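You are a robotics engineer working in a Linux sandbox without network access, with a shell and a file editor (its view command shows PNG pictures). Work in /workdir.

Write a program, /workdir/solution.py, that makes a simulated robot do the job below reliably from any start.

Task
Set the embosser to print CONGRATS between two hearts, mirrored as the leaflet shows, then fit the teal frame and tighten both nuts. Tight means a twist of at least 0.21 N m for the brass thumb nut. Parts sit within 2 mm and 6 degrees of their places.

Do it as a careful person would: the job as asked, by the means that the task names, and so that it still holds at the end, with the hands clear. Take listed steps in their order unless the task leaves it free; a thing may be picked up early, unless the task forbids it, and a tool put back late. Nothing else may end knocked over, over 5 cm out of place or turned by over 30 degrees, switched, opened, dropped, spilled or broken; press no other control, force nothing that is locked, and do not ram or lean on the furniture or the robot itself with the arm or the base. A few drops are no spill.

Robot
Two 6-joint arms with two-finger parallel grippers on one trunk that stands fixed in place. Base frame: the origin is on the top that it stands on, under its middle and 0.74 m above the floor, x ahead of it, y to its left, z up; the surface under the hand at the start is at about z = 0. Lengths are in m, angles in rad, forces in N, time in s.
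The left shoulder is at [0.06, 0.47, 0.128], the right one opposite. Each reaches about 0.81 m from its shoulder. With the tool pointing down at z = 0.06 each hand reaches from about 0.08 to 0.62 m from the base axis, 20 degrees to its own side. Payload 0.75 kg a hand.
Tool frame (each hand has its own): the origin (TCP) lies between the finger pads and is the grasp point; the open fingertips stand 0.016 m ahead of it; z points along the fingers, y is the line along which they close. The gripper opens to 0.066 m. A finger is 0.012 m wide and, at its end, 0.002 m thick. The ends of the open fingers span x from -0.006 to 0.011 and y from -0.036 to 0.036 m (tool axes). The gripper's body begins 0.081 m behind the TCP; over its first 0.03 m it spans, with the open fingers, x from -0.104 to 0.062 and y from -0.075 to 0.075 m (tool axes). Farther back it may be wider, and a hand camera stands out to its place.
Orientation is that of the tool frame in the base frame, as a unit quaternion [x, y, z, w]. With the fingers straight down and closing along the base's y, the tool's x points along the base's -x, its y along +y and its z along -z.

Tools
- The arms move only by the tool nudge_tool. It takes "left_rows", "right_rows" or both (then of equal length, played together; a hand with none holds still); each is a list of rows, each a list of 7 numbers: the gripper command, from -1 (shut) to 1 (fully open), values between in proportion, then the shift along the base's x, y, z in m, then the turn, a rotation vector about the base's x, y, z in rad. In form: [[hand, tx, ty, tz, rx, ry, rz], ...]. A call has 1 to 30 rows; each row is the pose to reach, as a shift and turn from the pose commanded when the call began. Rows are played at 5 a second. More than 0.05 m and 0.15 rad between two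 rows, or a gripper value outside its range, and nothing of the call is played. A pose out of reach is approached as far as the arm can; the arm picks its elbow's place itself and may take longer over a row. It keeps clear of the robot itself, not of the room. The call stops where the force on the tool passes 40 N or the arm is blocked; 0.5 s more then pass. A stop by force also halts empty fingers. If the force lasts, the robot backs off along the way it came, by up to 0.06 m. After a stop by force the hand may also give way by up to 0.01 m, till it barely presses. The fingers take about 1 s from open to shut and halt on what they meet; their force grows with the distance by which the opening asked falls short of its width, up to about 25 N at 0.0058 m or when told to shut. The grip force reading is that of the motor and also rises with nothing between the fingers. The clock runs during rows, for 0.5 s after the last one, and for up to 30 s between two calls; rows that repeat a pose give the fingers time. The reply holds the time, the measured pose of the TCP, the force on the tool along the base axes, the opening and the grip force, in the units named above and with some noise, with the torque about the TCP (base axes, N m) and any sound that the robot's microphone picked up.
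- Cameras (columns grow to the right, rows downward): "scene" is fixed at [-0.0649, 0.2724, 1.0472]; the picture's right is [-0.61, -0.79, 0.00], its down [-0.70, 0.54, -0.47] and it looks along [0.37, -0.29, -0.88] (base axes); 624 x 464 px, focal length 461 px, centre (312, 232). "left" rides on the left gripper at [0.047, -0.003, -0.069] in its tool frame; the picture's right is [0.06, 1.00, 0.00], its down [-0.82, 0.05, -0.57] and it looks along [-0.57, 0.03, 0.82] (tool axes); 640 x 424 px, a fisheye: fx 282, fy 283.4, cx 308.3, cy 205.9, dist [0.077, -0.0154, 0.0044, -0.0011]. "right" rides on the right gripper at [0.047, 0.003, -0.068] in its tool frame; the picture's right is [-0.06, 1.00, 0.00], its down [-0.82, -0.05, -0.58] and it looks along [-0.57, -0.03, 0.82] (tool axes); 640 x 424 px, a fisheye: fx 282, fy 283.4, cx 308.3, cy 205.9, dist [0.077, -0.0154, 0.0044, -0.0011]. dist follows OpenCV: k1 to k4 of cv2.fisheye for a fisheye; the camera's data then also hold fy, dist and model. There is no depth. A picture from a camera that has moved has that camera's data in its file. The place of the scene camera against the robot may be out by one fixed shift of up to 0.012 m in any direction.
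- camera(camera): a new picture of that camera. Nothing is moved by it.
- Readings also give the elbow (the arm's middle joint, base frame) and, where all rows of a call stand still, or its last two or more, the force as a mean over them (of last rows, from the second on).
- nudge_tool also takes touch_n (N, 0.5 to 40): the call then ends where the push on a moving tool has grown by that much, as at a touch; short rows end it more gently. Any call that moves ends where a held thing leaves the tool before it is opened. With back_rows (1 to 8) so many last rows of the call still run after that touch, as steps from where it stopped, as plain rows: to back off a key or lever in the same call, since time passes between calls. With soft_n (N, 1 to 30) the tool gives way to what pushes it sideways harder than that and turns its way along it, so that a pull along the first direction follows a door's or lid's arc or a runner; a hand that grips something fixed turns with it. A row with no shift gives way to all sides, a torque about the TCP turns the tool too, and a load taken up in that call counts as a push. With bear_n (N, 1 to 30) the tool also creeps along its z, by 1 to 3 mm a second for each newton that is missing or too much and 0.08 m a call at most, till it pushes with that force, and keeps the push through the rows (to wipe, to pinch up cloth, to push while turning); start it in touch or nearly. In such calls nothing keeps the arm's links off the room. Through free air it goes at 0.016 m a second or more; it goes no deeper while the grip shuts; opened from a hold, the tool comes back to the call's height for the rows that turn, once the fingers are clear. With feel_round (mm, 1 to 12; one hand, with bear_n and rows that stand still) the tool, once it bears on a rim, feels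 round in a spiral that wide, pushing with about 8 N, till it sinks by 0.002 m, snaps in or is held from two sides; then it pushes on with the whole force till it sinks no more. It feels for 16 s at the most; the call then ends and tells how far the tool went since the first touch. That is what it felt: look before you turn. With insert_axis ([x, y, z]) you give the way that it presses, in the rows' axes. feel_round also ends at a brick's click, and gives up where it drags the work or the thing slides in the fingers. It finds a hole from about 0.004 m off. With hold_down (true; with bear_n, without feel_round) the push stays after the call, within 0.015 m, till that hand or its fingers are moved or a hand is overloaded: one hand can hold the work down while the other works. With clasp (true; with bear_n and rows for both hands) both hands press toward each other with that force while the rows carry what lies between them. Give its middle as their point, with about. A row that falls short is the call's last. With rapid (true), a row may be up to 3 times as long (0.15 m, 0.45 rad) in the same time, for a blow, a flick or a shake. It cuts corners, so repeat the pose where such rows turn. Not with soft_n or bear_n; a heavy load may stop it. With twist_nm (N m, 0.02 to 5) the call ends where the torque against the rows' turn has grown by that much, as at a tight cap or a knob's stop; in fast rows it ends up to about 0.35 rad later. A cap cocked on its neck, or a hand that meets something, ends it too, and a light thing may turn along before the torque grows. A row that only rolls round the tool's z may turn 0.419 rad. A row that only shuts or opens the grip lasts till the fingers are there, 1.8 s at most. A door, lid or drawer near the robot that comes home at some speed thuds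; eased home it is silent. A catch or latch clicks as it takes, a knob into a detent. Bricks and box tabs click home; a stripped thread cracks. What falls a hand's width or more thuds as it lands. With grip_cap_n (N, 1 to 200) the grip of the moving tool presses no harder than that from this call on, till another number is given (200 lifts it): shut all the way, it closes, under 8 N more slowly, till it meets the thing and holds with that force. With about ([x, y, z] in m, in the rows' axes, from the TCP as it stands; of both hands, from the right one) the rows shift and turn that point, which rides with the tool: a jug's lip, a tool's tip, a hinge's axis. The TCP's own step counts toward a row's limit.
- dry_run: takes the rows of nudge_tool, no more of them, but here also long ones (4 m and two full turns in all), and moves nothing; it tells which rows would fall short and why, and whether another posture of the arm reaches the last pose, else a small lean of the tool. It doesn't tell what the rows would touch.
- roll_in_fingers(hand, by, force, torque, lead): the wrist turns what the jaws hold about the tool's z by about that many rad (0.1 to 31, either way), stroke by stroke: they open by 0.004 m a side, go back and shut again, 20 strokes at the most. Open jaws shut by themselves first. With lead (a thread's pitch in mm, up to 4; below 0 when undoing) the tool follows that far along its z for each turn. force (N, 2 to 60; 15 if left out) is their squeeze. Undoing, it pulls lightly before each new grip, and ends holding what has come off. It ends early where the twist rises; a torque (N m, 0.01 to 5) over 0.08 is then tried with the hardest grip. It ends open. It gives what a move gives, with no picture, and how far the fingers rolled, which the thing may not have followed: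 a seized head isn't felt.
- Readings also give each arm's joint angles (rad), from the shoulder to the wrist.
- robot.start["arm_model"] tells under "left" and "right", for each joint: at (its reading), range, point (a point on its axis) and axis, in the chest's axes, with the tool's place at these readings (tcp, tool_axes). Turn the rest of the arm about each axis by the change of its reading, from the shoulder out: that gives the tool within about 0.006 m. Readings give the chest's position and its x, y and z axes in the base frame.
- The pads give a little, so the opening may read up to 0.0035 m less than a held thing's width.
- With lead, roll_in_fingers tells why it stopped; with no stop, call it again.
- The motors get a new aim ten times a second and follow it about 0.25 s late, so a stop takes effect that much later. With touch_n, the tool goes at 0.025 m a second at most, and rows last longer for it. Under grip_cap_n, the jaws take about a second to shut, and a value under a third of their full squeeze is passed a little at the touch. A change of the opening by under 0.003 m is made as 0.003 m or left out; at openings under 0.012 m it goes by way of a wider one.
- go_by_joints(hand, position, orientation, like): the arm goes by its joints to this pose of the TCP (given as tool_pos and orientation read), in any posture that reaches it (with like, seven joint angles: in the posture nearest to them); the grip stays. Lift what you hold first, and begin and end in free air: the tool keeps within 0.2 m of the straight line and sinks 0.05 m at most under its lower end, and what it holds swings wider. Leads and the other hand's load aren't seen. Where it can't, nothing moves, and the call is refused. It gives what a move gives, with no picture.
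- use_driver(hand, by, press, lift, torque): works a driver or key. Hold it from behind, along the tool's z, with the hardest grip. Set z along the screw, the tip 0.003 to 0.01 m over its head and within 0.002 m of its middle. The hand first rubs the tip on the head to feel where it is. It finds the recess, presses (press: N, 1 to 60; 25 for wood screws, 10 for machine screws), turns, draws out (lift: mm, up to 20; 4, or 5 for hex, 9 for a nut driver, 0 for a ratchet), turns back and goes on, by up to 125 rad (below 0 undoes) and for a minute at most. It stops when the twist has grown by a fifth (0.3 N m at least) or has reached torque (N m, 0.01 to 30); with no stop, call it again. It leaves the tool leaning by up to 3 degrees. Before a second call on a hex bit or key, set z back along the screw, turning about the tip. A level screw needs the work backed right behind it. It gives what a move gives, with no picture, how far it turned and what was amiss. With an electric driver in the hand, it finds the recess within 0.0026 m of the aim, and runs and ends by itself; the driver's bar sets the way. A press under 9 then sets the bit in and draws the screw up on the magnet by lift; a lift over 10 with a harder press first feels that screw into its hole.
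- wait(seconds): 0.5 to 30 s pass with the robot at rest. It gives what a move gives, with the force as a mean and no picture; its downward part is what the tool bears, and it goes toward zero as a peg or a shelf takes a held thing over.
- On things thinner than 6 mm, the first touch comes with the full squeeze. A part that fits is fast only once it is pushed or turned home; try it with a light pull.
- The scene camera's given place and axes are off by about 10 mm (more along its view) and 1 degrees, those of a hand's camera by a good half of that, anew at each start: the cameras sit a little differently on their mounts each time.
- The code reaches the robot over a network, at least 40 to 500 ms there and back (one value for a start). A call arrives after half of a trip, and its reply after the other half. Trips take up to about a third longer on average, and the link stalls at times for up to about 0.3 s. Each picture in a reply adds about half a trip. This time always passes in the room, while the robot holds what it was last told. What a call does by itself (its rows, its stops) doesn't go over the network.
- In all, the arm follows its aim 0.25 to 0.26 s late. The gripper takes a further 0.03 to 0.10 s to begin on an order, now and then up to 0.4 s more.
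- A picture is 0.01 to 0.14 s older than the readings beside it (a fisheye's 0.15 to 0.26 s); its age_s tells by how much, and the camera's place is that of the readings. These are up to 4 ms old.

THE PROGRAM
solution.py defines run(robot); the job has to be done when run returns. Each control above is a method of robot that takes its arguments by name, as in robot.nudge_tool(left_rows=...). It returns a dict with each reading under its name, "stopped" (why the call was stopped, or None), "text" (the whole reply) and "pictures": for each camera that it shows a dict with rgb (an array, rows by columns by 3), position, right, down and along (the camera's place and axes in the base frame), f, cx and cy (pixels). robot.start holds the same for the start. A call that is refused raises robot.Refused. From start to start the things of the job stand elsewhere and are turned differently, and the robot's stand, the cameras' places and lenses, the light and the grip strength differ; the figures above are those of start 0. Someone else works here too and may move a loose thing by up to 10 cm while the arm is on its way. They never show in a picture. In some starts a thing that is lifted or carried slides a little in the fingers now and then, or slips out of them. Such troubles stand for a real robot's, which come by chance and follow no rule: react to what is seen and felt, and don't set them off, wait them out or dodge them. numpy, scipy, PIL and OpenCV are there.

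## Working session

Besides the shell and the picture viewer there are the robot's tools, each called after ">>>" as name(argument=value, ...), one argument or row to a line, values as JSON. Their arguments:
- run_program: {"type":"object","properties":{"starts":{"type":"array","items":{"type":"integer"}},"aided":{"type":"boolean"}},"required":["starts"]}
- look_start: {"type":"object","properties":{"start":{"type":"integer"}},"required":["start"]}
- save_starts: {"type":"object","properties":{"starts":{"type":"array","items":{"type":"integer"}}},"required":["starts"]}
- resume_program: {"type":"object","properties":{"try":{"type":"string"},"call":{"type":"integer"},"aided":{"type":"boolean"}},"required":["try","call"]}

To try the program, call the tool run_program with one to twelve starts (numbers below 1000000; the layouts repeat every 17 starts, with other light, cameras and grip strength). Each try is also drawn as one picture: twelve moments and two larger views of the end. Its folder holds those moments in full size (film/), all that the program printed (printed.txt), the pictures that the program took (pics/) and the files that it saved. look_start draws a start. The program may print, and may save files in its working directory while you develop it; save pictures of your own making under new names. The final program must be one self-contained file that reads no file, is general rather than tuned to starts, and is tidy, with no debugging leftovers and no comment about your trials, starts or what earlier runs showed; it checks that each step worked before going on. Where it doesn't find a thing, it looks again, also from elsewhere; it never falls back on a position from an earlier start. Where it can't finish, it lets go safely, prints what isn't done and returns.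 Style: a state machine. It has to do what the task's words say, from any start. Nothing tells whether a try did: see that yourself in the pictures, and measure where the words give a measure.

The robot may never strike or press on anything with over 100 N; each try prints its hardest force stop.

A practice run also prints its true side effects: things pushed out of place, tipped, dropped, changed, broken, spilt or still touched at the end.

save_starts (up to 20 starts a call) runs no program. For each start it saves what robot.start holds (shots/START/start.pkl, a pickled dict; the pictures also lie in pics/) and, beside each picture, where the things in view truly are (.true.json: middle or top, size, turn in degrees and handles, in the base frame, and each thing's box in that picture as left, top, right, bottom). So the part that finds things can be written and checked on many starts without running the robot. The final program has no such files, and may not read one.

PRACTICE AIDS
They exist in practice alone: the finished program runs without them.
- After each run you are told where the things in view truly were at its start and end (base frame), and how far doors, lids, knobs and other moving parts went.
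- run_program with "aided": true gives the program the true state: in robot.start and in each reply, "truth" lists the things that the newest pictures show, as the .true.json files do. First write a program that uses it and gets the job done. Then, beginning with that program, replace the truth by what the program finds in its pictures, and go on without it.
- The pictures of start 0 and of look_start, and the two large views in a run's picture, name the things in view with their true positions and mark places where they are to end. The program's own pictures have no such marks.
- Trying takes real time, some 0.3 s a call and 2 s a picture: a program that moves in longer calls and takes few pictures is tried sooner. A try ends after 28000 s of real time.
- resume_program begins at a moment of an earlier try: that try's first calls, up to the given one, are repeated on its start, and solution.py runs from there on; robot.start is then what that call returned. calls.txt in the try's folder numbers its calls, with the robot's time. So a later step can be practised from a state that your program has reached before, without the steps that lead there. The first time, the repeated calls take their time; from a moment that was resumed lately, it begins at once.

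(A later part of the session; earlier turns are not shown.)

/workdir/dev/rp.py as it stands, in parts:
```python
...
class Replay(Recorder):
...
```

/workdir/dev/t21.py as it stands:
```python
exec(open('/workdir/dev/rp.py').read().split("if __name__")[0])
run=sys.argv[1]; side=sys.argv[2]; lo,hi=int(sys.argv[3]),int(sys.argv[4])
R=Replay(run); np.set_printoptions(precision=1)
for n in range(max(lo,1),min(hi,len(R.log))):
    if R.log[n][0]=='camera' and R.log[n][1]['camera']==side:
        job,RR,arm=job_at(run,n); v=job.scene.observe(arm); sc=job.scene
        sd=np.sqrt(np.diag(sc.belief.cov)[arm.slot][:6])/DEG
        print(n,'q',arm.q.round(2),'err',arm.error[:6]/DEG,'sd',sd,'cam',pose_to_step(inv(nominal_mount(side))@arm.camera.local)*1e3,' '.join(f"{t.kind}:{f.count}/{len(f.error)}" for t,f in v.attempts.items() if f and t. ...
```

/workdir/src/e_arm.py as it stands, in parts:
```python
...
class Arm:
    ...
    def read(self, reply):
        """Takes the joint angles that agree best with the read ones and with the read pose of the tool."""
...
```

View /workdir/dev/a.png

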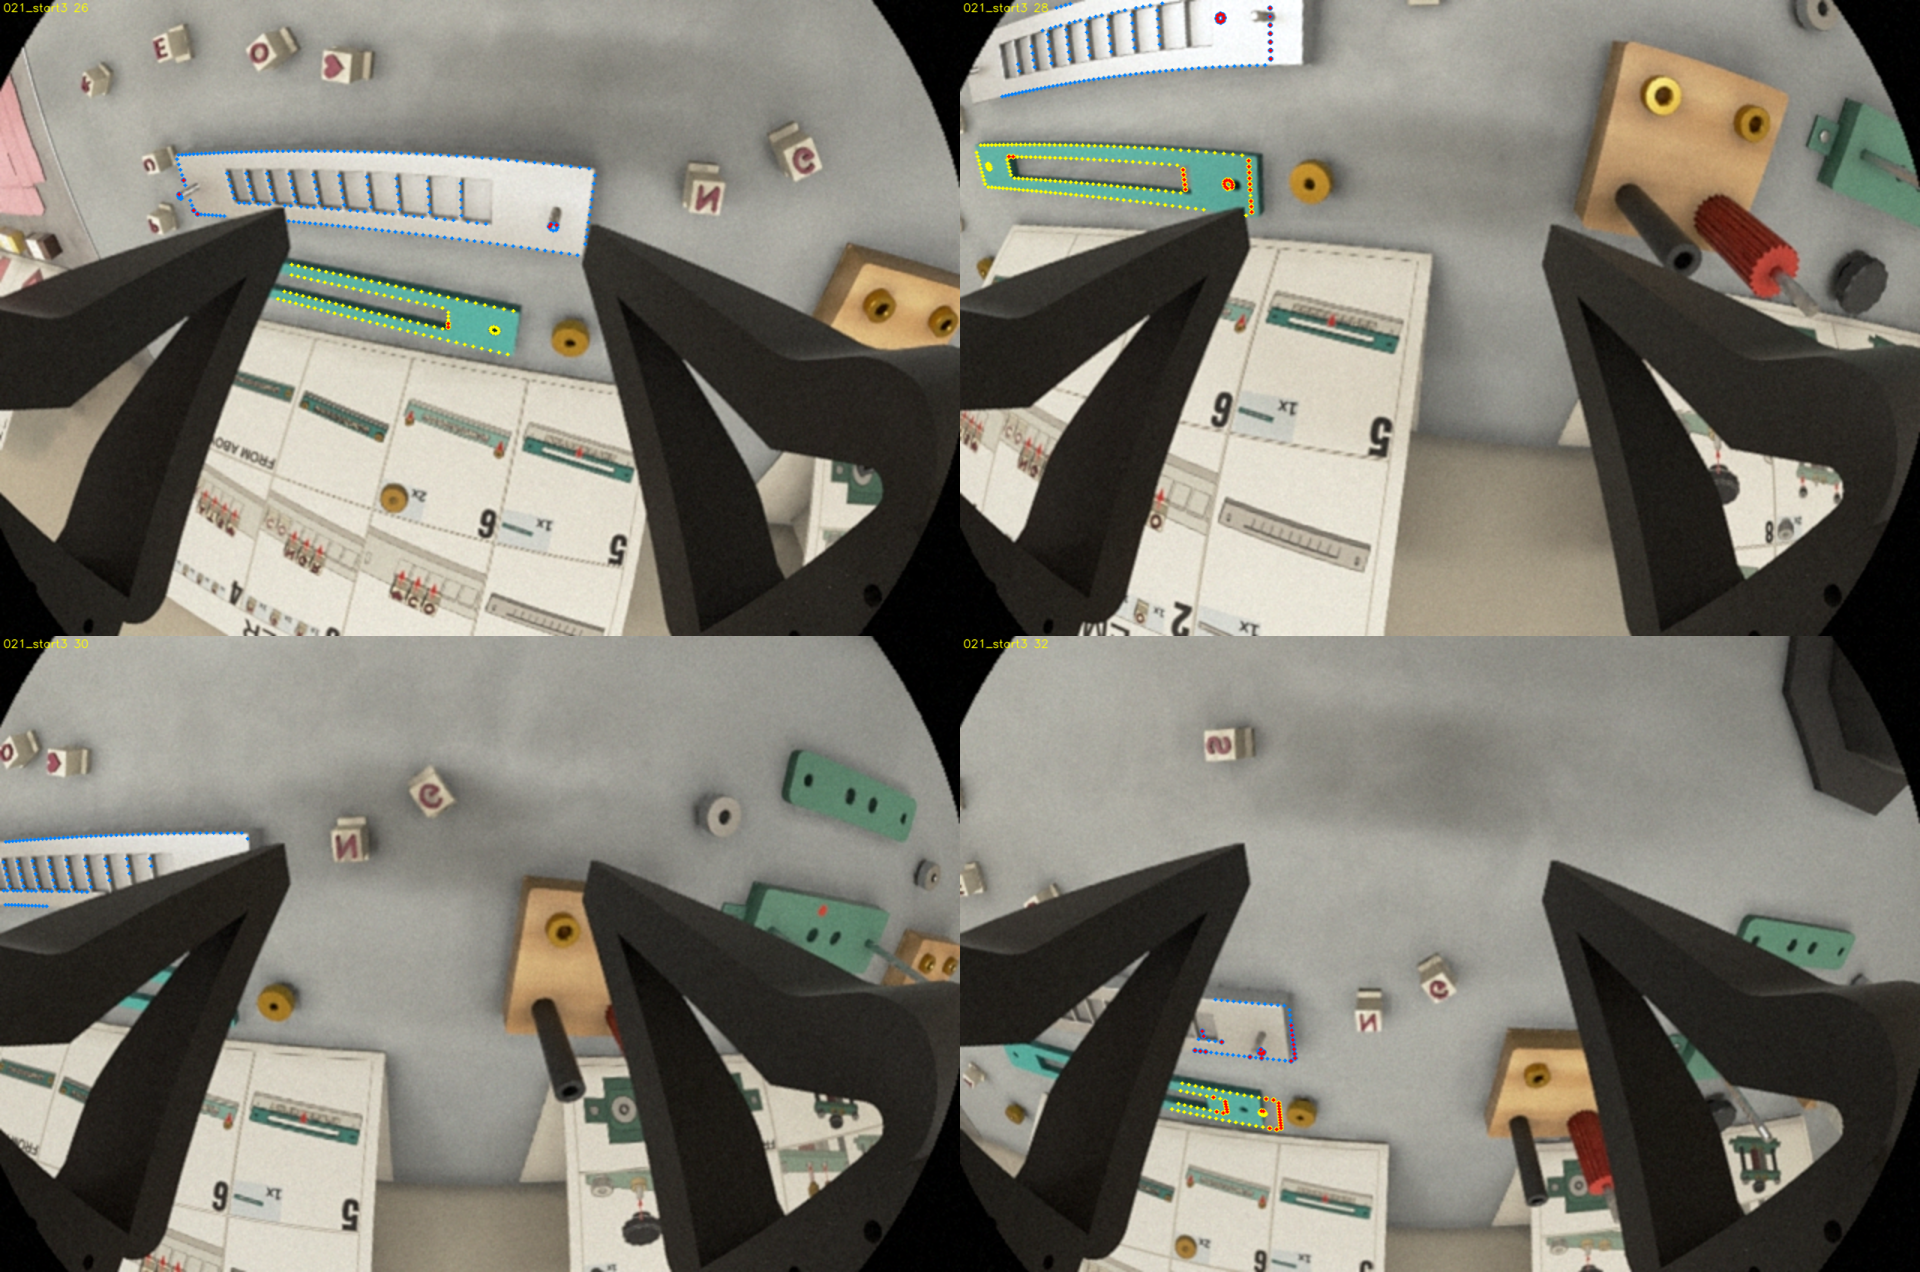

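```bash
cd /workdir; python3 dev/t21.py 021_start3 right 0 40 | cut -c1-175
```

```text
3 q [0.7 0.5 0.6 0.1 2.1 0.7] err [0. 0. 0. 0. 0. 0.] sd [1.2 1.2 1.5 3.  3.  4. ] cam [-3.3 -1.5 -5.6  3.   4.9  5.4]   
5 q [0.8 0.3 1.1 0.2 1.8 0.8] err [0. 0. 0. 0. 0. 0.] sd [1.2 1.2 1.5 3.  3.  4. ] cam [-3.3 -1.5 -5.6  3.   4.9  5.4]   
7 q [ 0.5 -0.   1.5  0.1  1.8  0.5] err [0. 0. 0. 0. 0. 0.] sd [1.2 1.2 1.5 3.  3.  4. ] cam [-3.3 -1.5 -5.6  3.   4.9  5.4]   
9 q [1.  0.2 1.2 0.2 1.6 1. ] err [0. 0. 0. 0. 0. 0.] sd [1.2 1.2 1.5 3.  3.  4. ] cam [-3.3 -1.5 -5.6  3.   4.9  5.4]   
11 q [0.8 0.2 1.4 0.2 1.6 0.9] err [-0.4  0.3 -0.5 -3.7 -1.1 -3. ] sd [0.1 0.2 0.3 0.2 0.3 0.3] cam [-3.2 -1.4 -5.6  3.7  3.8  5.2] rail:157/159 frame:166/166 AO♥♥E [ 413.1 -1
13 q [1.2 0.2 1.4 0.2 1.6 1.2] err [-0.5  0.3 -0.4 -3.6 -1.2 -3. ] sd [0.1 0.2 0.3 0.2 0.2 0.3] cam [-3.2 -1.3 -5.6  4.6  3.1  5. ] rail:199/209 frame:153/153 ♥S♥ [ 413.1 -137
15 q [ 1.4 -0.3  2.   0.2  1.5  1.4] err [-0.5  0.2 -0.4 -3.6 -1.3 -3. ] sd [0.1 0.1 0.2 0.1 0.2 0.2] cam [-3.1 -1.3 -5.6  5.5  2.6  4.9] rail:202/237 frame:194/195 ♥ [ 413.1 
17 q [ 0.6 -0.4  2.1  0.1  1.6  0.7] err [-0.5  0.3 -0.4 -3.6 -1.2 -3. ] sd [0.1 0.1 0.2 0.1 0.2 0.2] cam [-3.3 -1.3 -5.7  5.6  3.7  5.1] rail:76/82 frame:109/112 R♥CAE [ 413.
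19 q [-0.2 -0.2  1.9  0.   1.6 -0.1] err [-0.5  0.2 -0.2 -3.8 -1.4 -3. ] sd [0.1 0.1 0.2 0.1 0.1 0.2] cam [-3.2 -1.2 -5.7  7.4  3.1  4.9] rail:87/87 R [ 413.1 -137.6    0.1]
21 q [0.2 0.1 1.6 0.1 1.6 0.2] err [-0.4  0.1 -0.2 -3.8 -1.4 -3.1] sd [0.1 0.1 0.2 0.1 0.1 0.2] cam [-3.2 -1.1 -5.7  7.6  2.5  4.8] rail:211/215 frame:47/47 TOCP [ 413.2 -137.
23 q [-0.   0.6  0.9  0.1  1.9  0. ] err [-0.4  0.1 -0.2 -3.8 -1.4 -3.1] sd [0.1 0.1 0.2 0.1 0.1 0.2] cam [-3.1 -1.1 -5.7  7.8  2.3  4.8] rail:19/19 frame:54/54 PT [ 413.2 -13
39 q [ 0.9  0.4  1.6  0.1  1.2 -1.9] err [-0.3  0.  -0.  -3.8 -1.5 -3.1] sd [0.1 0.1 0.1 0.1 0.1 0.2] cam [-3.2 -0.6 -5.4  7.3  3.1  4.9] rail:54/55 EO♥ [ 414.  -137.     0.3]
```

```bash
cd /workdir; cat > dev/t22.py <<'E'
exec(open('/workdir/dev/rp.py').read().split("if __name__")[0])
R=Replay(sys.argv[1])
for n in range(int(sys.argv[2]),int(sys.argv[3])):
    nm,k,r=R.log[n]
    if nm!='nudge_tool': print(n,nm); continue
    s='right' if 'right_rows' in k else 'left'; rows=np.array(k[s+'_rows'])
    print(n,len(rows),'g%.1f'%rows[-1,0],rows[-1,1:]*1e3,'pos',np.array(r[s+'_tool_pos'])*1e3,'F',r[s+'_wrist_force'],r[s+'_opening'],(r['stopped'] or '')[:40],[l[:90] for l in r['text'].split('\n') if 'reach' in l])
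E
python3 dev/t22.py 021_start3 448 464;  python3 dev/t22.py 021_start0 518 530
```

```text
448 camera
449 2 g0.2 [-4.3  3.8 -4.2 -2.2  8.8 -4.5] pos [ 396.5 -269.9   49.8] F [5.8, 1.3, 0.0] 0.0378  []
450 2 g0.2 [  6.3  -1.5   4.1   5.4 -11.4  -0.8] pos [ 397.9 -269.6   51.8] F [-6.1, -1.8, -1.7] 0.0378  []
451 28 g-1.0 [   -0.     -0.1    -0.4   -55.1   121.7 -2196. ] pos [ 397.9 -269.7   51.9] F [-2.6, -1.1, 0.1] 0.0266 stopped in row 12 (right hand): the torq []
452 2 g-1.0 [  6.6   0.9  10.4  16.8 -26.8  -8.1] pos [ 397.8 -269.6   52. ] F [-3.0, -0.6, -10.2] 0.0266  []
453 2 g0.2 [0. 0. 0. 0. 0. 0.] pos [ 399.8 -268.6   54.7] F [-1.3, 1.3, -5.9] 0.0384  []
454 4 g0.2 [ -0.    0.    0.   16.8 -37.8 682.7] pos [ 400.5 -267.7   56.6] F [-3.5, -0.7, -3.3] 0.0384  []
455 camera
456 3 g0.2 [ -6.8   2.7  -8.3 -12.1  19.2   8.2] pos [ 400.7 -267.4   56.8] F [0.0, -0.1, 1.3] 0.0384  []
457 3 g0.2 [-0.  -0.  -0.   0.  -0.1  1.2] pos [ 399.2 -267.5   56.9] F [0.4, -0.8, 1.8] 0.0384  []
458 3 g0.2 [-0.8 -0.3 -1.6  3.1 -5.6  2.5] pos [ 400.1 -266.2   55.9] F [3.5, 1.2, 1.8] 0.0384  []
459 26 g-1.0 [   0.    -0.    -0.1  -31.4   35.5 -598.1] pos [ 399.2 -265.1   54.1] F [-0.1, -0.1, 0.2] 0.0262 stopped in row 19 (right hand): the torq []
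460 2 g-1.0 [  0.5  -0.2  -0.8   6.4  17.1 -15. ] pos [ 399.3 -265.    54.4] F [-6.2, -3.3, -0.1] 0.0262  []
461 2 g0.2 [0. 0. 0. 0. 0. 0.] pos [ 397.6 -265.7   54.4] F [-7.5, -5.3, -0.8] 0.0384  []
462 3 g0.2 [ -0.    0.    0.   20.6 -23.3 394.1] pos [ 398.2 -263.4   54.6] F [-4.0, -1.7, 0.5] 0.0384  []
463 camera
518 28 g-1.0 [   -0.     -0.1    -0.4    47.8   119.3 -2196.3] pos [ 309.9 -268.4   51.7] F [-1.2, -0.5, 0.2] 0.0266 stopped in row 7 (right hand): the torqu []
519 2 g-1.0 [  4.8   3.4   4.4  18.4 -21.5  -3.3] pos [ 310.1 -268.4   51.8] F [-2.8, -1.8, -3.9] 0.0263  []
520 2 g0.2 [0. 0. 0. 0. 0. 0.] pos [ 312.4 -267.4   52.2] F [0.0, -0.9, -3.6] 0.0384  []
521 3 g0.2 [ -0.   -0.   -0.   -4.6 -11.1 204.7] pos [ 312.1 -266.4   52.4] F [0.2, 0.8, -4.6] 0.0384  []
522 camera
523 2 g0.2 [  1.4   2.9  -4.9 -11.2  10.   19.2] pos [ 314.9 -264.5   51.5] F [-4.6, -4.0, 1.0] 0.0384  []
524 3 g0.2 [-4.6 -2.  -1.3 -5.4 -1.1  5. ] pos [ 313.7 -264.1   50.4] F [4.2, 2.8, 1.0] 0.0384  []
525 3 g0.2 [ 0.3 -1.2  2.  -4.   7.  12.2] pos [ 311.5 -265.8   50.3] F [-0.1, 0.6, -1.9] 0.0384  []
526 26 g-1.0 [  -0.    -0.    -0.1    7.3   29.3 -599.2] pos [ 311.9 -266.1   50.6] F [1.0, 0.8, 0.4] 0.0272  []
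527 2 g0.2 [0. 0. 0. 0. 0. 0.] pos [ 311.4 -266.    50.7] F [-0.8, -0.6, -1.0] 0.0381  []
528 4 g0.2 [ -0.   -0.   -0.   -7.3 -28.5 588.4] pos [ 311.  -265.8   50.7] F [-0.3, 0.3, 0.4] 0.0381  []
529 camera
```

```bash
cd /workdir; ls; ls src dev runs | head -100; wc -l src/*.py
```

```text
dev
pics
runs
shots
solution.py
src
start0
dev:
M12.pkl
a.png
b.png
build.sh
c.png
crop.py
exp_base.py
finger.pkl
finger0.py
finger1.py
finger2.py
fitgeo.py
fric.py
fric2.py
fric3.py
fric4.py
geo.pkl
geo.py
geo2.pkl
geo2.py
kin0.py
leaf1.py
letters.pkl
lib.py
load_views.py
maps.py
mont.py
n1.py
n2.py
n3.py
n4.py
n5.py
n6.py
n7.py
nuts.pkl
offline0.py
ov0.png
ov1.png
ov1.py
ov2.png
overview.py
quant.py
rec.py
rp.py
showlog.py
t1.py
t10.py
t11.py
t2.py
t20.py
t21.py
t22.py
t3.py
t4.py
t5.py
t6.py
t7.py
t8.py
t9.py
t_fric.py
t_survey.py
tile1.py
tiles.pkl
w1.py
wall.py
x1.py
x2.py
x3.py
x4.py
x5.py

runs:
002_start1
003_start0
004_start0
004_start12
004_start4
005_start0
005_start14
005_start2
006_start2
006_start5
007_start2
008_start0
008_start2
009_start0
010_start0
010_start2
010_start5
011_start0
012_start0
013_start0
014_start0
015_start0
016_start0
017_start0
018_start0
019_start0
020_start0
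   91 src/a_math.py
  217 src/b_edges.py
  175 src/c_parts.py
   87 src/d_belief.py
  289 src/e_arm.py
  349 src/f_scene.py
  113 src/g_plan.py
  159 src/h_steps.py
  468 src/i_job.py
    4 src/z_run.py
 1952 total
```

```bash
cd /workdir; cat src/a_math.py src/b_edges.py src/c_parts.py
```

```text
import enum
import itertools
import math

import cv2
import numpy as np
from scipy.spatial.transform import Rotation

MM = 0.001
DEG = math.pi / 180
X_AXIS, Y_AXIS, UP = np.eye(3)


# ---------------------------------------------------------------- rigid motions

def rot(vector):
    return cv2.Rodrigues(np.asarray(vector, float))[0]


def rotvec(matrix):
    return Rotation.from_matrix(matrix).as_rotvec()


def pose(R=None, p=(0, 0, 0)):
    T = np.eye(4)
    if R is not None:
        T[:3, :3] = R
    T[:3, 3] = p
    return T


def shift(x=0.0, y=0.0, z=0.0):
    return pose(None, (x, y, z))


def flat(x, y, yaw, z=0.0):
    return pose(rot(UP * yaw), (x, y, z))


def yaw_of(T):
    return math.atan2(T[1, 0] - T[0, 1], T[0, 0] + T[1, 1])


def tilt_of(T):
    return math.acos(np.clip(T[2, 2], -1, 1))


def inv(T):
    return pose(T[:3, :3].T, -T[:3, :3].T @ T[:3, 3])


def apply(T, points):
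    return np.asarray(points, float) @ T[:3, :3].T + T[:3, 3]


def step_to_pose(step):
    return pose(rot(step[3:]), step[:3])


def pose_to_step(T):
    return np.r_[T[:3, 3], rotvec(T[:3, :3])]


def gap(T, goal):
    """The shift and the turn, in the base's axes, from one pose to another."""
    return np.r_[goal[:3, 3] - T[:3, 3], rotvec(goal[:3, :3] @ T[:3, :3].T)]


def adjoint(T):
    """Carries a small step (shift, turn) from T's own axes into the axes that T is given in."""
    R, p = T[:3, :3], T[:3, 3]
    return np.block([[R, np.cross(p, R.T).T], [np.zeros((3, 3)), R]])


def spread(*sigmas):
    return np.diag(np.square(sigmas))


def wrap(angle):
    return (angle + math.pi) % (2 * math.pi) - math.pi


def unit(v):
    v = np.asarray(v, float)
    return v / (np.linalg.norm(v, axis=-1, keepdims=True) + 1e-12)


def orthonormal(columns):
    u, _, vt = np.linalg.svd(np.array(columns, float).T)
    return u @ vt


# ---------------------------------------------------------------- pictures and outline fitting

class Lens:
    """The fisheye of a hand camera."""

    def __init__(self, picture):
        self.f = np.array([picture["f"], picture.get("fy", picture["f"])], float)
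        self.c = np.array([picture["cx"], picture["cy"]], float)
        self.k = np.array(picture["dist"], float)
        self.shape = picture["rgb"].shape[:2]
        v, u = np.mgrid[:self.shape[0], :self.shape[1]]
        self.grid = self.rays(np.stack([u, v], -1)).astype(np.float32)
        self.inside = self.grid[..., 2] > math.cos(60 * DEG)

    def _bend(self, t):
        t2 = t * t
        return 1 + t2 * (self.k[0] + t2 * (self.k[1] + t2 * (self.k[2] + t2 * self.k[3])))

    def project(self, X):
        r = np.hypot(X[..., 0], X[..., 1]) + 1e-12
        t = np.minimum(np.arctan2(r, X[..., 2]), 1.6)
        return X[..., :2] * (t * self._bend(t) / r)[..., None] * self.f + self.c

    def rays(self, uv):
        xy = (np.asarray(uv, float) - self.c) / self.f
        bent = np.linalg.norm(xy, axis=-1) + 1e-12
        t = bent
        for _ in range(10):
            t = bent / self._bend(t)
        return np.concatenate([xy * (np.sin(t) / bent)[..., None], np.cos(t)[..., None]], -1)


class Photo:
    """A white-balanced picture with one channel for each colour that matters."""

    def __init__(self, rgb, lens):
        self.lens = lens
        img = cv2.GaussianBlur(rgb.astype(np.float32), (0, 0), 0.6)
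        some = img[::4, ::4][lens.inside[::4, ::4]]
        top = some.max(1)
        grey = some[(top > 0.55 * np.percentile(top, 75)) & (top < 250)]
        chroma = np.log(grey[:, [0, 2]] + 1) - np.log(grey[:, 1:2] + 1)
        cast = np.median(chroma, 0)
        for radius in (0.15, 0.08, 0.05):
            near = np.linalg.norm(chroma - cast, axis=1) < radius
            if near.any():
                cast = np.median(chroma[near], 0)
        level = np.median(grey[:, 1])
        balanced = img / (np.exp([cast[0], 0, cast[1]]) * level).astype(np.float32)
        red, green, blue = np.log(balanced + 0.08).transpose(2, 0, 1)
        yellow, glare = (red + green) / 2 - blue, self._glare(img)
        self.channels = {"light": np.log(balanced.mean(2) + 0.25), "red": red - 1.3 * green + 0.3 * blue,
                         "teal": (green + blue) / 2 - red, "yellow": yellow,
                         "yellow or glare": np.maximum(yellow, 0.9 * glare - 0.1),
                         "brass": np.maximum(balanced @ np.float32([0.6, 0.4, -1]), 1.4 * glare - 1)}
        self.clear = lens.inside.copy()

    @staticmethod
    def _glare(img):
        """Where polished brass may be too bright to show its colour: small patches that are burnt out."""
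        bright = img[..., :2].min(2)
        around = cv2.resize(cv2.medianBlur(bright[::8, ::8].astype(np.uint8), 17), bright.shape[::-1])
        return np.clip((bright - 236) / 14, 0, 1) * (around < 232)

    def sample(self, channel, uv):
        uv = np.asarray(uv, np.float32)
        return cv2.remap(self.channels[channel], uv[..., 0], uv[..., 1], cv2.INTER_LINEAR,
                         borderMode=cv2.BORDER_REPLICATE)

    def shows(self, uv):
        h, w = self.clear.shape
        u, v = np.round(uv[..., 0]).astype(int), np.round(uv[..., 1]).astype(int)
        return (u > 1) & (u < w - 2) & (v > 1) & (v < h - 2) & self.clear[v.clip(0, h - 1), u.clip(0, w - 1)]


CHANNELS = ("light", "red", "teal", "brass")
BLEED = np.array([0, 0, 0, 0.6])        # pixels by which a bright ground eats into an edge of each channel


class Outline:
    """Sample points on the edges of a part, in its own frame.

    Each has its tangent, the way along which the channel rises (zero if either way may),
    and a face that must look at the camera. Boxes (low and high corner) hide what lies behind them.
    """

    def __init__(self, boxes=()):
        self.rows = np.zeros((0, 14))
        self.boxes = [(np.eye(4), np.array(lo, float), np.array(hi, float)) for lo, hi in boxes]

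    def add(self, points, tangents, rising=(0, 0, 0), face=(0, 0, 0), channel="light", tag=0):
        rows = np.zeros((len(points), 14))
        rows[:, 0:3], rows[:, 3:6], rows[:, 6:9], rows[:, 9:12] = points, unit(tangents), rising, unit(face)
        rows[:, 12], rows[:, 13] = CHANNELS.index(channel), tag
        self.rows = np.vstack([self.rows, rows])

    def line(self, a, b, pitch, *args, trim=1.2 * MM, **kwargs):
        a, b = np.array(a, float), np.array(b, float)
        length = np.linalg.norm(b - a)
        count = max(1, round((length - 2 * trim) / pitch))
        along = (trim + (np.arange(count) + 0.5) / count * (length - 2 * trim)) / length
        self.add(a + along[:, None] * (b - a), b - a, *args, **kwargs)

    def circle(self, centre, radius, count, outward, **kwargs):
        angles = np.arange(count) * 2 * math.pi / count
        out = np.stack([np.cos(angles), np.sin(angles), 0 * angles], 1)
        self.add(np.array(centre) + radius * out, np.cross(UP, out), outward * out, **kwargs)

    def joined(self, other, T=np.eye(4)):
        both = Outline()
        rows = other.rows.copy()
        rows[:, :12] = (rows[:, :12].reshape(-1, 4, 3) @ T[:3, :3].T).reshape(-1, 12)
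        rows[:, :3] += T[:3, 3]
        both.rows = np.vstack([self.rows, rows])
        both.boxes = self.boxes + moved_boxes(other.boxes, T)
        return both


def moved_boxes(boxes, T):
    return [(T @ B, lo, hi) for B, lo, hi in boxes]


def hidden(points, eye, boxes, grow=0.0):
    """Which points lie behind one of the boxes, seen from the eye."""
    out = np.zeros(len(points), bool)
    for B, lo, hi in boxes:
        back = inv(B)
        start = apply(back, points)
        way = apply(back, eye) - start
        way[np.abs(way) < 1e-9] = 1e-9
        a, b = (lo - grow - start) / way, (hi + grow - start) / way
        enter, leave = np.minimum(a, b).max(1), np.maximum(a, b).min(1)
        out |= (enter < leave) & (leave > 0) & (enter < 1)
    return out


class Fit:
    """Result of an outline fit: the pose in the camera, how firmly and which way the edges pull, and what matched."""

    def __init__(self, T, info, pull, rows, error):
        self.T, self.info, self.pull, self.rows, self.error = T, info, pull, rows, error
        self.count = int(np.sum(error < 1.0))
        self.share = self.count / max(len(error), 1)

    def share_of(self, tag):
        error = self.error[self.rows[:, 13] == tag]
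        return float(np.mean(error < 1.0)) if len(error) else 0.0


def edge_candidates(photo, outline, T, reach, blockers, far):
    """For each visible outline point: the edges along its normal, and how a small step moves it there."""
    rows, eye = outline.rows, inv(T)[:3, 3]
    to_eye = eye - rows[:, :3]
    uv = photo.lens.project(apply(T, rows[:, :3]))
    keep = photo.shows(uv) & (np.sum(unit(to_eye) * rows[:, 9:12], 1) >= np.where(rows[:, 9:12].any(1), 0.06, -1))
    keep &= np.linalg.norm(to_eye, axis=1) < far
    keep[keep] = ~hidden(rows[keep, :3], eye, outline.boxes, -0.15 * MM)
    keep[keep] = ~hidden(rows[keep, :3], eye, blockers, 1.2 * MM)
    rows, uv = rows[keep], uv[keep]
    if len(rows) < 6:
        return None
    points = rows[:, :3]
    flow = np.stack([(photo.lens.project(apply(T, points + 1e-5 * axis)) - uv) / 1e-5 for axis in np.eye(3)], -1)
    tangent = unit(np.einsum("nij,nj->ni", flow, rows[:, 3:6]))
    normal = tangent[:, ::-1] * [-1, 1]
    across = np.einsum("ni,nij->nj", normal, flow)
    sign = np.sign(np.sum(across * rows[:, 6:9], 1))
    s = np.arange(-reach - 1.5, reach + 1.6, 0.5)
    slope = np.zeros((len(rows), len(s) - 4))
    for index in np.unique(rows[:, 12]):
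        mine = rows[:, 12] == index
        line = uv[mine, None] + normal[mine, None] * s[:, None]
        profile = sum(photo.sample(CHANNELS[int(index)], line + side * tangent[mine, None]) for side in (-1.2, 0, 1.2))
        slope[mine] = (profile[:, 4:] + profile[:, 3:-1] - profile[:, 1:-3] - profile[:, :-4]) / 9
    slope = np.where(sign[:, None] == 0, np.abs(slope), slope * sign[:, None])
    before, here, after = slope[:, :-2], slope[:, 1:-1], slope[:, 2:]
    peaks = np.where((here > before) & (here >= after) & (here > 0.008), here, 0)
    place = s[3:-3] + 0.25 * (before - after) / np.minimum(before - 2 * here + after, -1e-9)
    place -= (sign * BLEED[rows[:, 12].astype(int)])[:, None]
    best = np.argsort(-peaks, 1)[:, :4]
    peaks, place = np.take_along_axis(peaks, best, 1), np.take_along_axis(place, best, 1)
    weight = peaks / (peaks + 0.02) * np.sqrt(peaks / (peaks[:, :1] + 1e-9))
    return rows, np.hstack([across, np.cross(points, across)]), np.where(peaks > 0, place, 1e3), weight


def fit_outline(photo, outline, T, cov, blockers=(), far=0.6, starts=60):
    """Finds a part near the pose T (in the camera), which is uncertain by cov (in the part's axes)."""
    prior = np.linalg.inv(cov)
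    rng = np.random.default_rng(0)
    total = np.zeros(6)
    found = edge_candidates(photo, outline, T, 1, blockers, far)
    if found is None:
        return None
    wide = float(np.clip(2.5 * np.sqrt(np.percentile(np.einsum("ni,ij,nj->n", found[1], cov, found[1]), 80)), 3, 40))
    for reach, tries, widths in ((wide, starts, np.geomspace(max(wide / 4, 1.5), 1.0, 9)),
                                 (max(3.0, wide / 4), 1, (1.5, 1.0, 1.0, 0.7)), (2.5, 1, (0.7, 0.6, 0.5, 0.5))):
        found = edge_candidates(photo, outline, T @ step_to_pose(total), round(reach), blockers, far)
        if found is None:
            return None
        rows, J, place, weight = found
        outer = (J[:, :, None] * J[:, None, :]).reshape(len(J), 36)
        steps = rng.standard_normal((tries, 6)) @ np.linalg.cholesky(cov).T
        steps[0] = 0
        for width in widths:
            miss = place - (steps @ J.T)[..., None]
            pull = weight / (1 + (miss / width) ** 2) ** 2
            trust = pull / (pull.sum(2, keepdims=True) + 0.1) / (2 * width ** 2)
            info = (trust.sum(2) @ outer).reshape(-1, 6, 6)
            force = (trust * miss).sum(2) @ J - (steps + total) @ prior
            steps = steps + np.linalg.solve(info + prior, force[..., None])[..., 0]
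        miss = place - (steps @ J.T)[..., None]
        score = (weight / (1 + miss ** 2)).max(2).sum(1)
        best = int(np.argmax(score - 0.5 * np.einsum("mi,ij,mj->m", steps + total, prior, steps + total)))
        total = pose_to_step(step_to_pose(total) @ step_to_pose(steps[best]))
    return Fit(T @ step_to_pose(total), info[best], prior @ total, rows, np.abs(miss[best]).min(1))



# ---------------------------------------------------------------- the shapes of the parts

WORD = "♥CONGRATS♥"                     # mirrored: it runs from the robot's right to its left
RAIL_TOP, POCKET_FLOOR, POCKET_PITCH = 20 * MM, 13.6 * MM, 20.97 * MM
STUD_X, STUD_TOP = 143 * MM, 42 * MM
FRAME_HEIGHT, NUT_HEIGHT = 10 * MM, 18 * MM
LETTER_FOOT, LETTER_TOP = 23.9 * MM, 26 * MM
PAGE_LEAN = 34 * DEG
BODY, GLYPH, BORE = 1, 2, 3             # tags of outline points


def mm(*values):
    return np.array(values, float) * MM


TILE_BOXES = [(mm(-8.8, -9.5, 0), mm(8.8, 9.5, 23.1)), (mm(-8.8, -13.7, 0), mm(8.8, 13.7, 5.6))]


def pocket(index):
    return shift((4.5 - index) * POCKET_PITCH, 0, POCKET_FLOOR)


def rail_outline():
    rail = Outline([(mm(-162, -28, 0), mm(162, 28, 13))] + [(mm(x - 3, -3, 20), mm(x + 3, 3, 41)) for x in (-143, 143)])
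    for s in (-1, 1):
        for a, b, out in (((-161.6, s * 27.5), (161.6, s * 27.5), s * Y_AXIS),
                          ((s * 161.6, -27.5), (s * 161.6, 27.5), s * X_AXIS)):
            rail.line(mm(*a, 20), mm(*b, 20), 5 * MM, -out, tag=BODY)
        for index in range(len(WORD)):
            x = pocket(index)[0, 3] / MM
            rail.line(mm(x - 9.8, s * 14.45, 20), mm(x + 9.8, s * 14.45, 20), 5 * MM, s * Y_AXIS, -s * Y_AXIS)
            rail.line(mm(x + s * 9.8, -14.45, 20), mm(x + s * 9.8, 14.45, 20), 5 * MM, s * X_AXIS,
                      0.15 * UP - s * X_AXIS)
        rail.circle((s * STUD_X, 0, STUD_TOP), 2.15 * MM, 8, 0)
    return rail


def frame_outline(bore=3.3 * MM):
    frame = Outline([(mm(-160, -22, 1.5), mm(160, -10.6, 10)), (mm(-160, 10.6, 1.5), mm(160, 22, 10)),
                     (mm(-160, -22, 1.5), mm(-106, 22, 10)), (mm(106, -22, 1.5), mm(160, 22, 10))])
    for s in (-1, 1):
        for a, b, out, pitch in (((-160, s * 21.9), (160, s * 21.9), s * Y_AXIS, 7),
                               ((s * 160, -21.9), (s * 160, 21.9), s * X_AXIS, 4),
                               ((-106, s * 10.55), (106, s * 10.55), -s * Y_AXIS, 7),
                               ((s * 106, -10.55), (s * 106, 10.55), -s * X_AXIS, 4)):
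            frame.line(mm(*a, 10), mm(*b, 10), pitch * MM, -out, -out, "teal", BODY)
            frame.line(mm(*a, 10), mm(*b, 10), pitch * MM, -out, out - 0.1 * UP, "light", BODY)
        frame.circle((s * STUD_X, 0, FRAME_HEIGHT), bore, 10, 1, tag=BORE)
    return frame


def nut_outline():
    nut = Outline([(mm(-9.5, -9.5, 7.5), mm(9.5, 9.5, 17.5))])
    angles = np.arange(48) * 7.5 * DEG
    out = np.stack([np.cos(angles), np.sin(angles), 0 * angles], 1)
    along = np.cross(UP, out)
    nut.add(13.85 * MM * out + 17.7 * MM * UP, along, -out, 0.15 * UP - out, "brass", BODY)
    nut.add(13.3 * MM * out + NUT_HEIGHT * UP, along, 0, out - 0.15 * UP)
    nut.add(13.9 * MM * out + 7.1 * MM * UP, along, -out, out - 0.1 * UP, "brass", BODY)
    nut.circle(17.7 * MM * UP, 3.6 * MM, 10, 0, tag=BORE)
    return nut


def leaflet_outline():
    page = pose(rot(X_AXIS * (math.pi / 2 - PAGE_LEAN)))
    sheet = Outline([(mm(-210, 0, -2), mm(210, 320, 0))])
    sheet.line(mm(-210, 2, 0), mm(210, 2, 0), 8 * MM, Y_AXIS, tag=BODY)
    for s in (-1, 1):
        sheet.line(mm(s * 210, 2, 0), mm(s * 210, 200, 0), 8 * MM, -s * X_AXIS)
    return Outline().joined(sheet, page)


def finger_outline(opening):
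    edges = (((-0.5, 0.1, 14), (-21, 5.8, -42.4), -X_AXIS, 2.5), ((1.5, 0, 15.7), (10, 0, 15.8), UP, 1.4),
             ((8.5, 5.5, -29.3), (10.7, 6.7, -40.8), -X_AXIS, 2), ((11.7, 6.8, -43.5), (18.2, 7.4, -50.3), -X_AXIS, 1.6),
             ((19.1, 7.7, -55.6), (12.1, 7.2, -55.9), UP, 1.4), ((9.5, 1.8, 16.6), (18.6, 21.8, -28.9), X_AXIS, 2.1))
    fingers = Outline()
    for s in (-1, 1):
        for a, b, rising, pitch in edges:
            a, b = [(mm(*end) + opening / 2 * Y_AXIS) * (1, s, 1) for end in (a, b)]
            fingers.line(a, b, pitch * MM, rising, trim=0)
    return fingers


def finger_hulls(opening):
    """Corner points of convex pieces that cover the fingers, in the tool frame."""
    pieces = (((-0.5, 0, 16), (10, 2, 16), (19, 22, -29), (-21, 6, -42)),
              ((19, 22, -29), (28, 35, -50), (28, 8, -50), (21, 6, -37), (-21, 6, -42), (-23, 7, -58), (25, 9, -65)))
    return [(mm(*piece) + opening / 2 * Y_AXIS) * (1, s, 1) for piece in pieces for s in (-1, 1)]


def arc(x, y, a, b, first, last):
    angles = np.linspace(first, last, 40) * DEG
    return list(zip(x + a * np.cos(angles), y + b * np.sin(angles)))


def bowl(width, bottom):
    return [(-4, -6), (-4, 6)] + arc(0.8, (6 + bottom) / 2, width, (6 - bottom) / 2, 90, -90) + [(-4, bottom)]


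HEART = arc(3.55, 2.77, 3.55, 3.55, -46, 172) + arc(-3.55, 2.77, 3.55, 3.55, 8, 226) + [(0, -5.7)]
STROKES = {                             # middle lines in mm, as the letters print
    "♥": [],
    "A": [[(-5, -6), (0, 5.9), (5, -6)], [(-3.5, -2.6), (3.5, -2.6)]],
    "C": [arc(0.4, 0, 5.2, 6, 45, 315)],
    "E": [[(4, 6), (-4, 6), (-4, -6), (4, -6)], [(-4, 0), (3, 0)]],
    "G": [arc(0, 0, 4.9, 5.9, 52, 348) + [(0.8, -1.25)]],
    "N": [[(-4.5, -6), (-4.5, 6), (4.5, -6), (4.5, 6)]],
    "O": [arc(0, 0, 5, 6, 0, 360)],
    "P": [bowl(3.4, -0.8)],
    "R": [bowl(3.2, -0.4), [(0, -0.4), (4.5, -6)]],
    "S": [arc(0, 3, 4.2, 3, 30, 270) + arc(0, -3, 4.2, 3, 90, -150)],
    "T": [[(-4.9, 6), (4.9, 6)], [(0, 6), (0, -5.9)]],
}
SAME_UPSIDE_DOWN = "NOS"


class Glyph:
    """The raised, mirrored letter of a tile: as a drawing, and as an outline together with the tile's body."""

    SIZE, CELL = 240, 0.1 * MM
    PATCH = np.stack([*np.meshgrid(*[np.linspace(-9.3, 9.3, 32) * MM] * 2), np.zeros((32, 32))], -1)

    def __init__(self, letter):
        self.letter = letter
        ink = np.zeros((self.SIZE, self.SIZE), np.uint8)

        def cells(points):
            return np.round((mm(*points) * (-1, 1) / self.CELL + self.SIZE / 2) * 16).astype(np.int32)

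        cv2.polylines(ink, [cells(stroke) for stroke in STROKES[letter]], False, 1, 22, shift=4)
        if letter == "♥":
            cv2.fillPoly(ink, [cells(HEART)], 1, shift=4)
        self.ink = ink.astype(np.float32)
        self.soft = cv2.GaussianBlur(self.ink, (0, 0), 8)
        self.middle = np.r_[(np.argwhere(ink).mean(0)[::-1] - self.SIZE / 2) * self.CELL, 0]
        self.outline = self._body()
        rise = np.gradient(cv2.GaussianBlur(self.ink, (0, 0), 3))
        for contour in cv2.findContours(ink, cv2.RETR_LIST, cv2.CHAIN_APPROX_NONE)[0]:
            for z, every, facing in ((LETTER_TOP, 11, (1, 1, 0.15)), (LETTER_FOOT, 26, (-1, -1, 0))):
                u, v = contour[::every, 0].T
                inward = unit(np.stack([rise[1][v, u], rise[0][v, u], 0.0 * u], 1))
                points = np.stack([u - self.SIZE / 2, v - self.SIZE / 2, 0 * u], 1) * self.CELL + z * UP
                self.outline.add(points, np.cross(UP, inward), inward, (inward + UP) * facing, "red", GLYPH)

    @staticmethod
    def _body():
        body = Outline(TILE_BOXES)
        (x, y, top), (_, foot, rim) = TILE_BOXES[0][1], TILE_BOXES[1][1]
        for s in (-1, 1):
            edges = [((-x, s * y, top), (x, s * y, top)), ((s * x, -y, top), (s * x, y, top)),
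                     ((-x, s * foot, rim), (x, s * foot, rim)), ((-x, s * foot, 0), (x, s * foot, 0)),
                     ((s * x, -foot, 0), (s * x, foot, 0))]
            edges += [((s * x, t * y, rim), (s * x, t * y, top)) for t in (-1, 1)]
            for a, b in edges:
                body.line(a, b, 2.2 * MM, tag=BODY)
        return body

    def drawn(self, points):
        cells = (points[..., :2] / self.CELL + self.SIZE / 2).astype(np.float32)
        return cv2.remap(self.soft, cells[..., 0], cells[..., 1], cv2.INTER_LINEAR)

    def likeness(self, photo, T):
        """Correlation between the picture and this letter on a tile with the pose T in the camera."""
        points = self.PATCH + LETTER_TOP * UP
        ray = points - inv(T)[:3, 3]
        ray /= np.maximum(-ray[..., 2:], 1e-3)
        drawing = np.max([self.drawn(points + ray * depth) for depth in mm(0, 1.1, 2.2)], 0)
        return float(standard(drawing) @ standard(photo.sample("red", photo.lens.project(apply(T, points)))))


def standard(patch):
    return unit(patch.ravel() - patch.mean())
```

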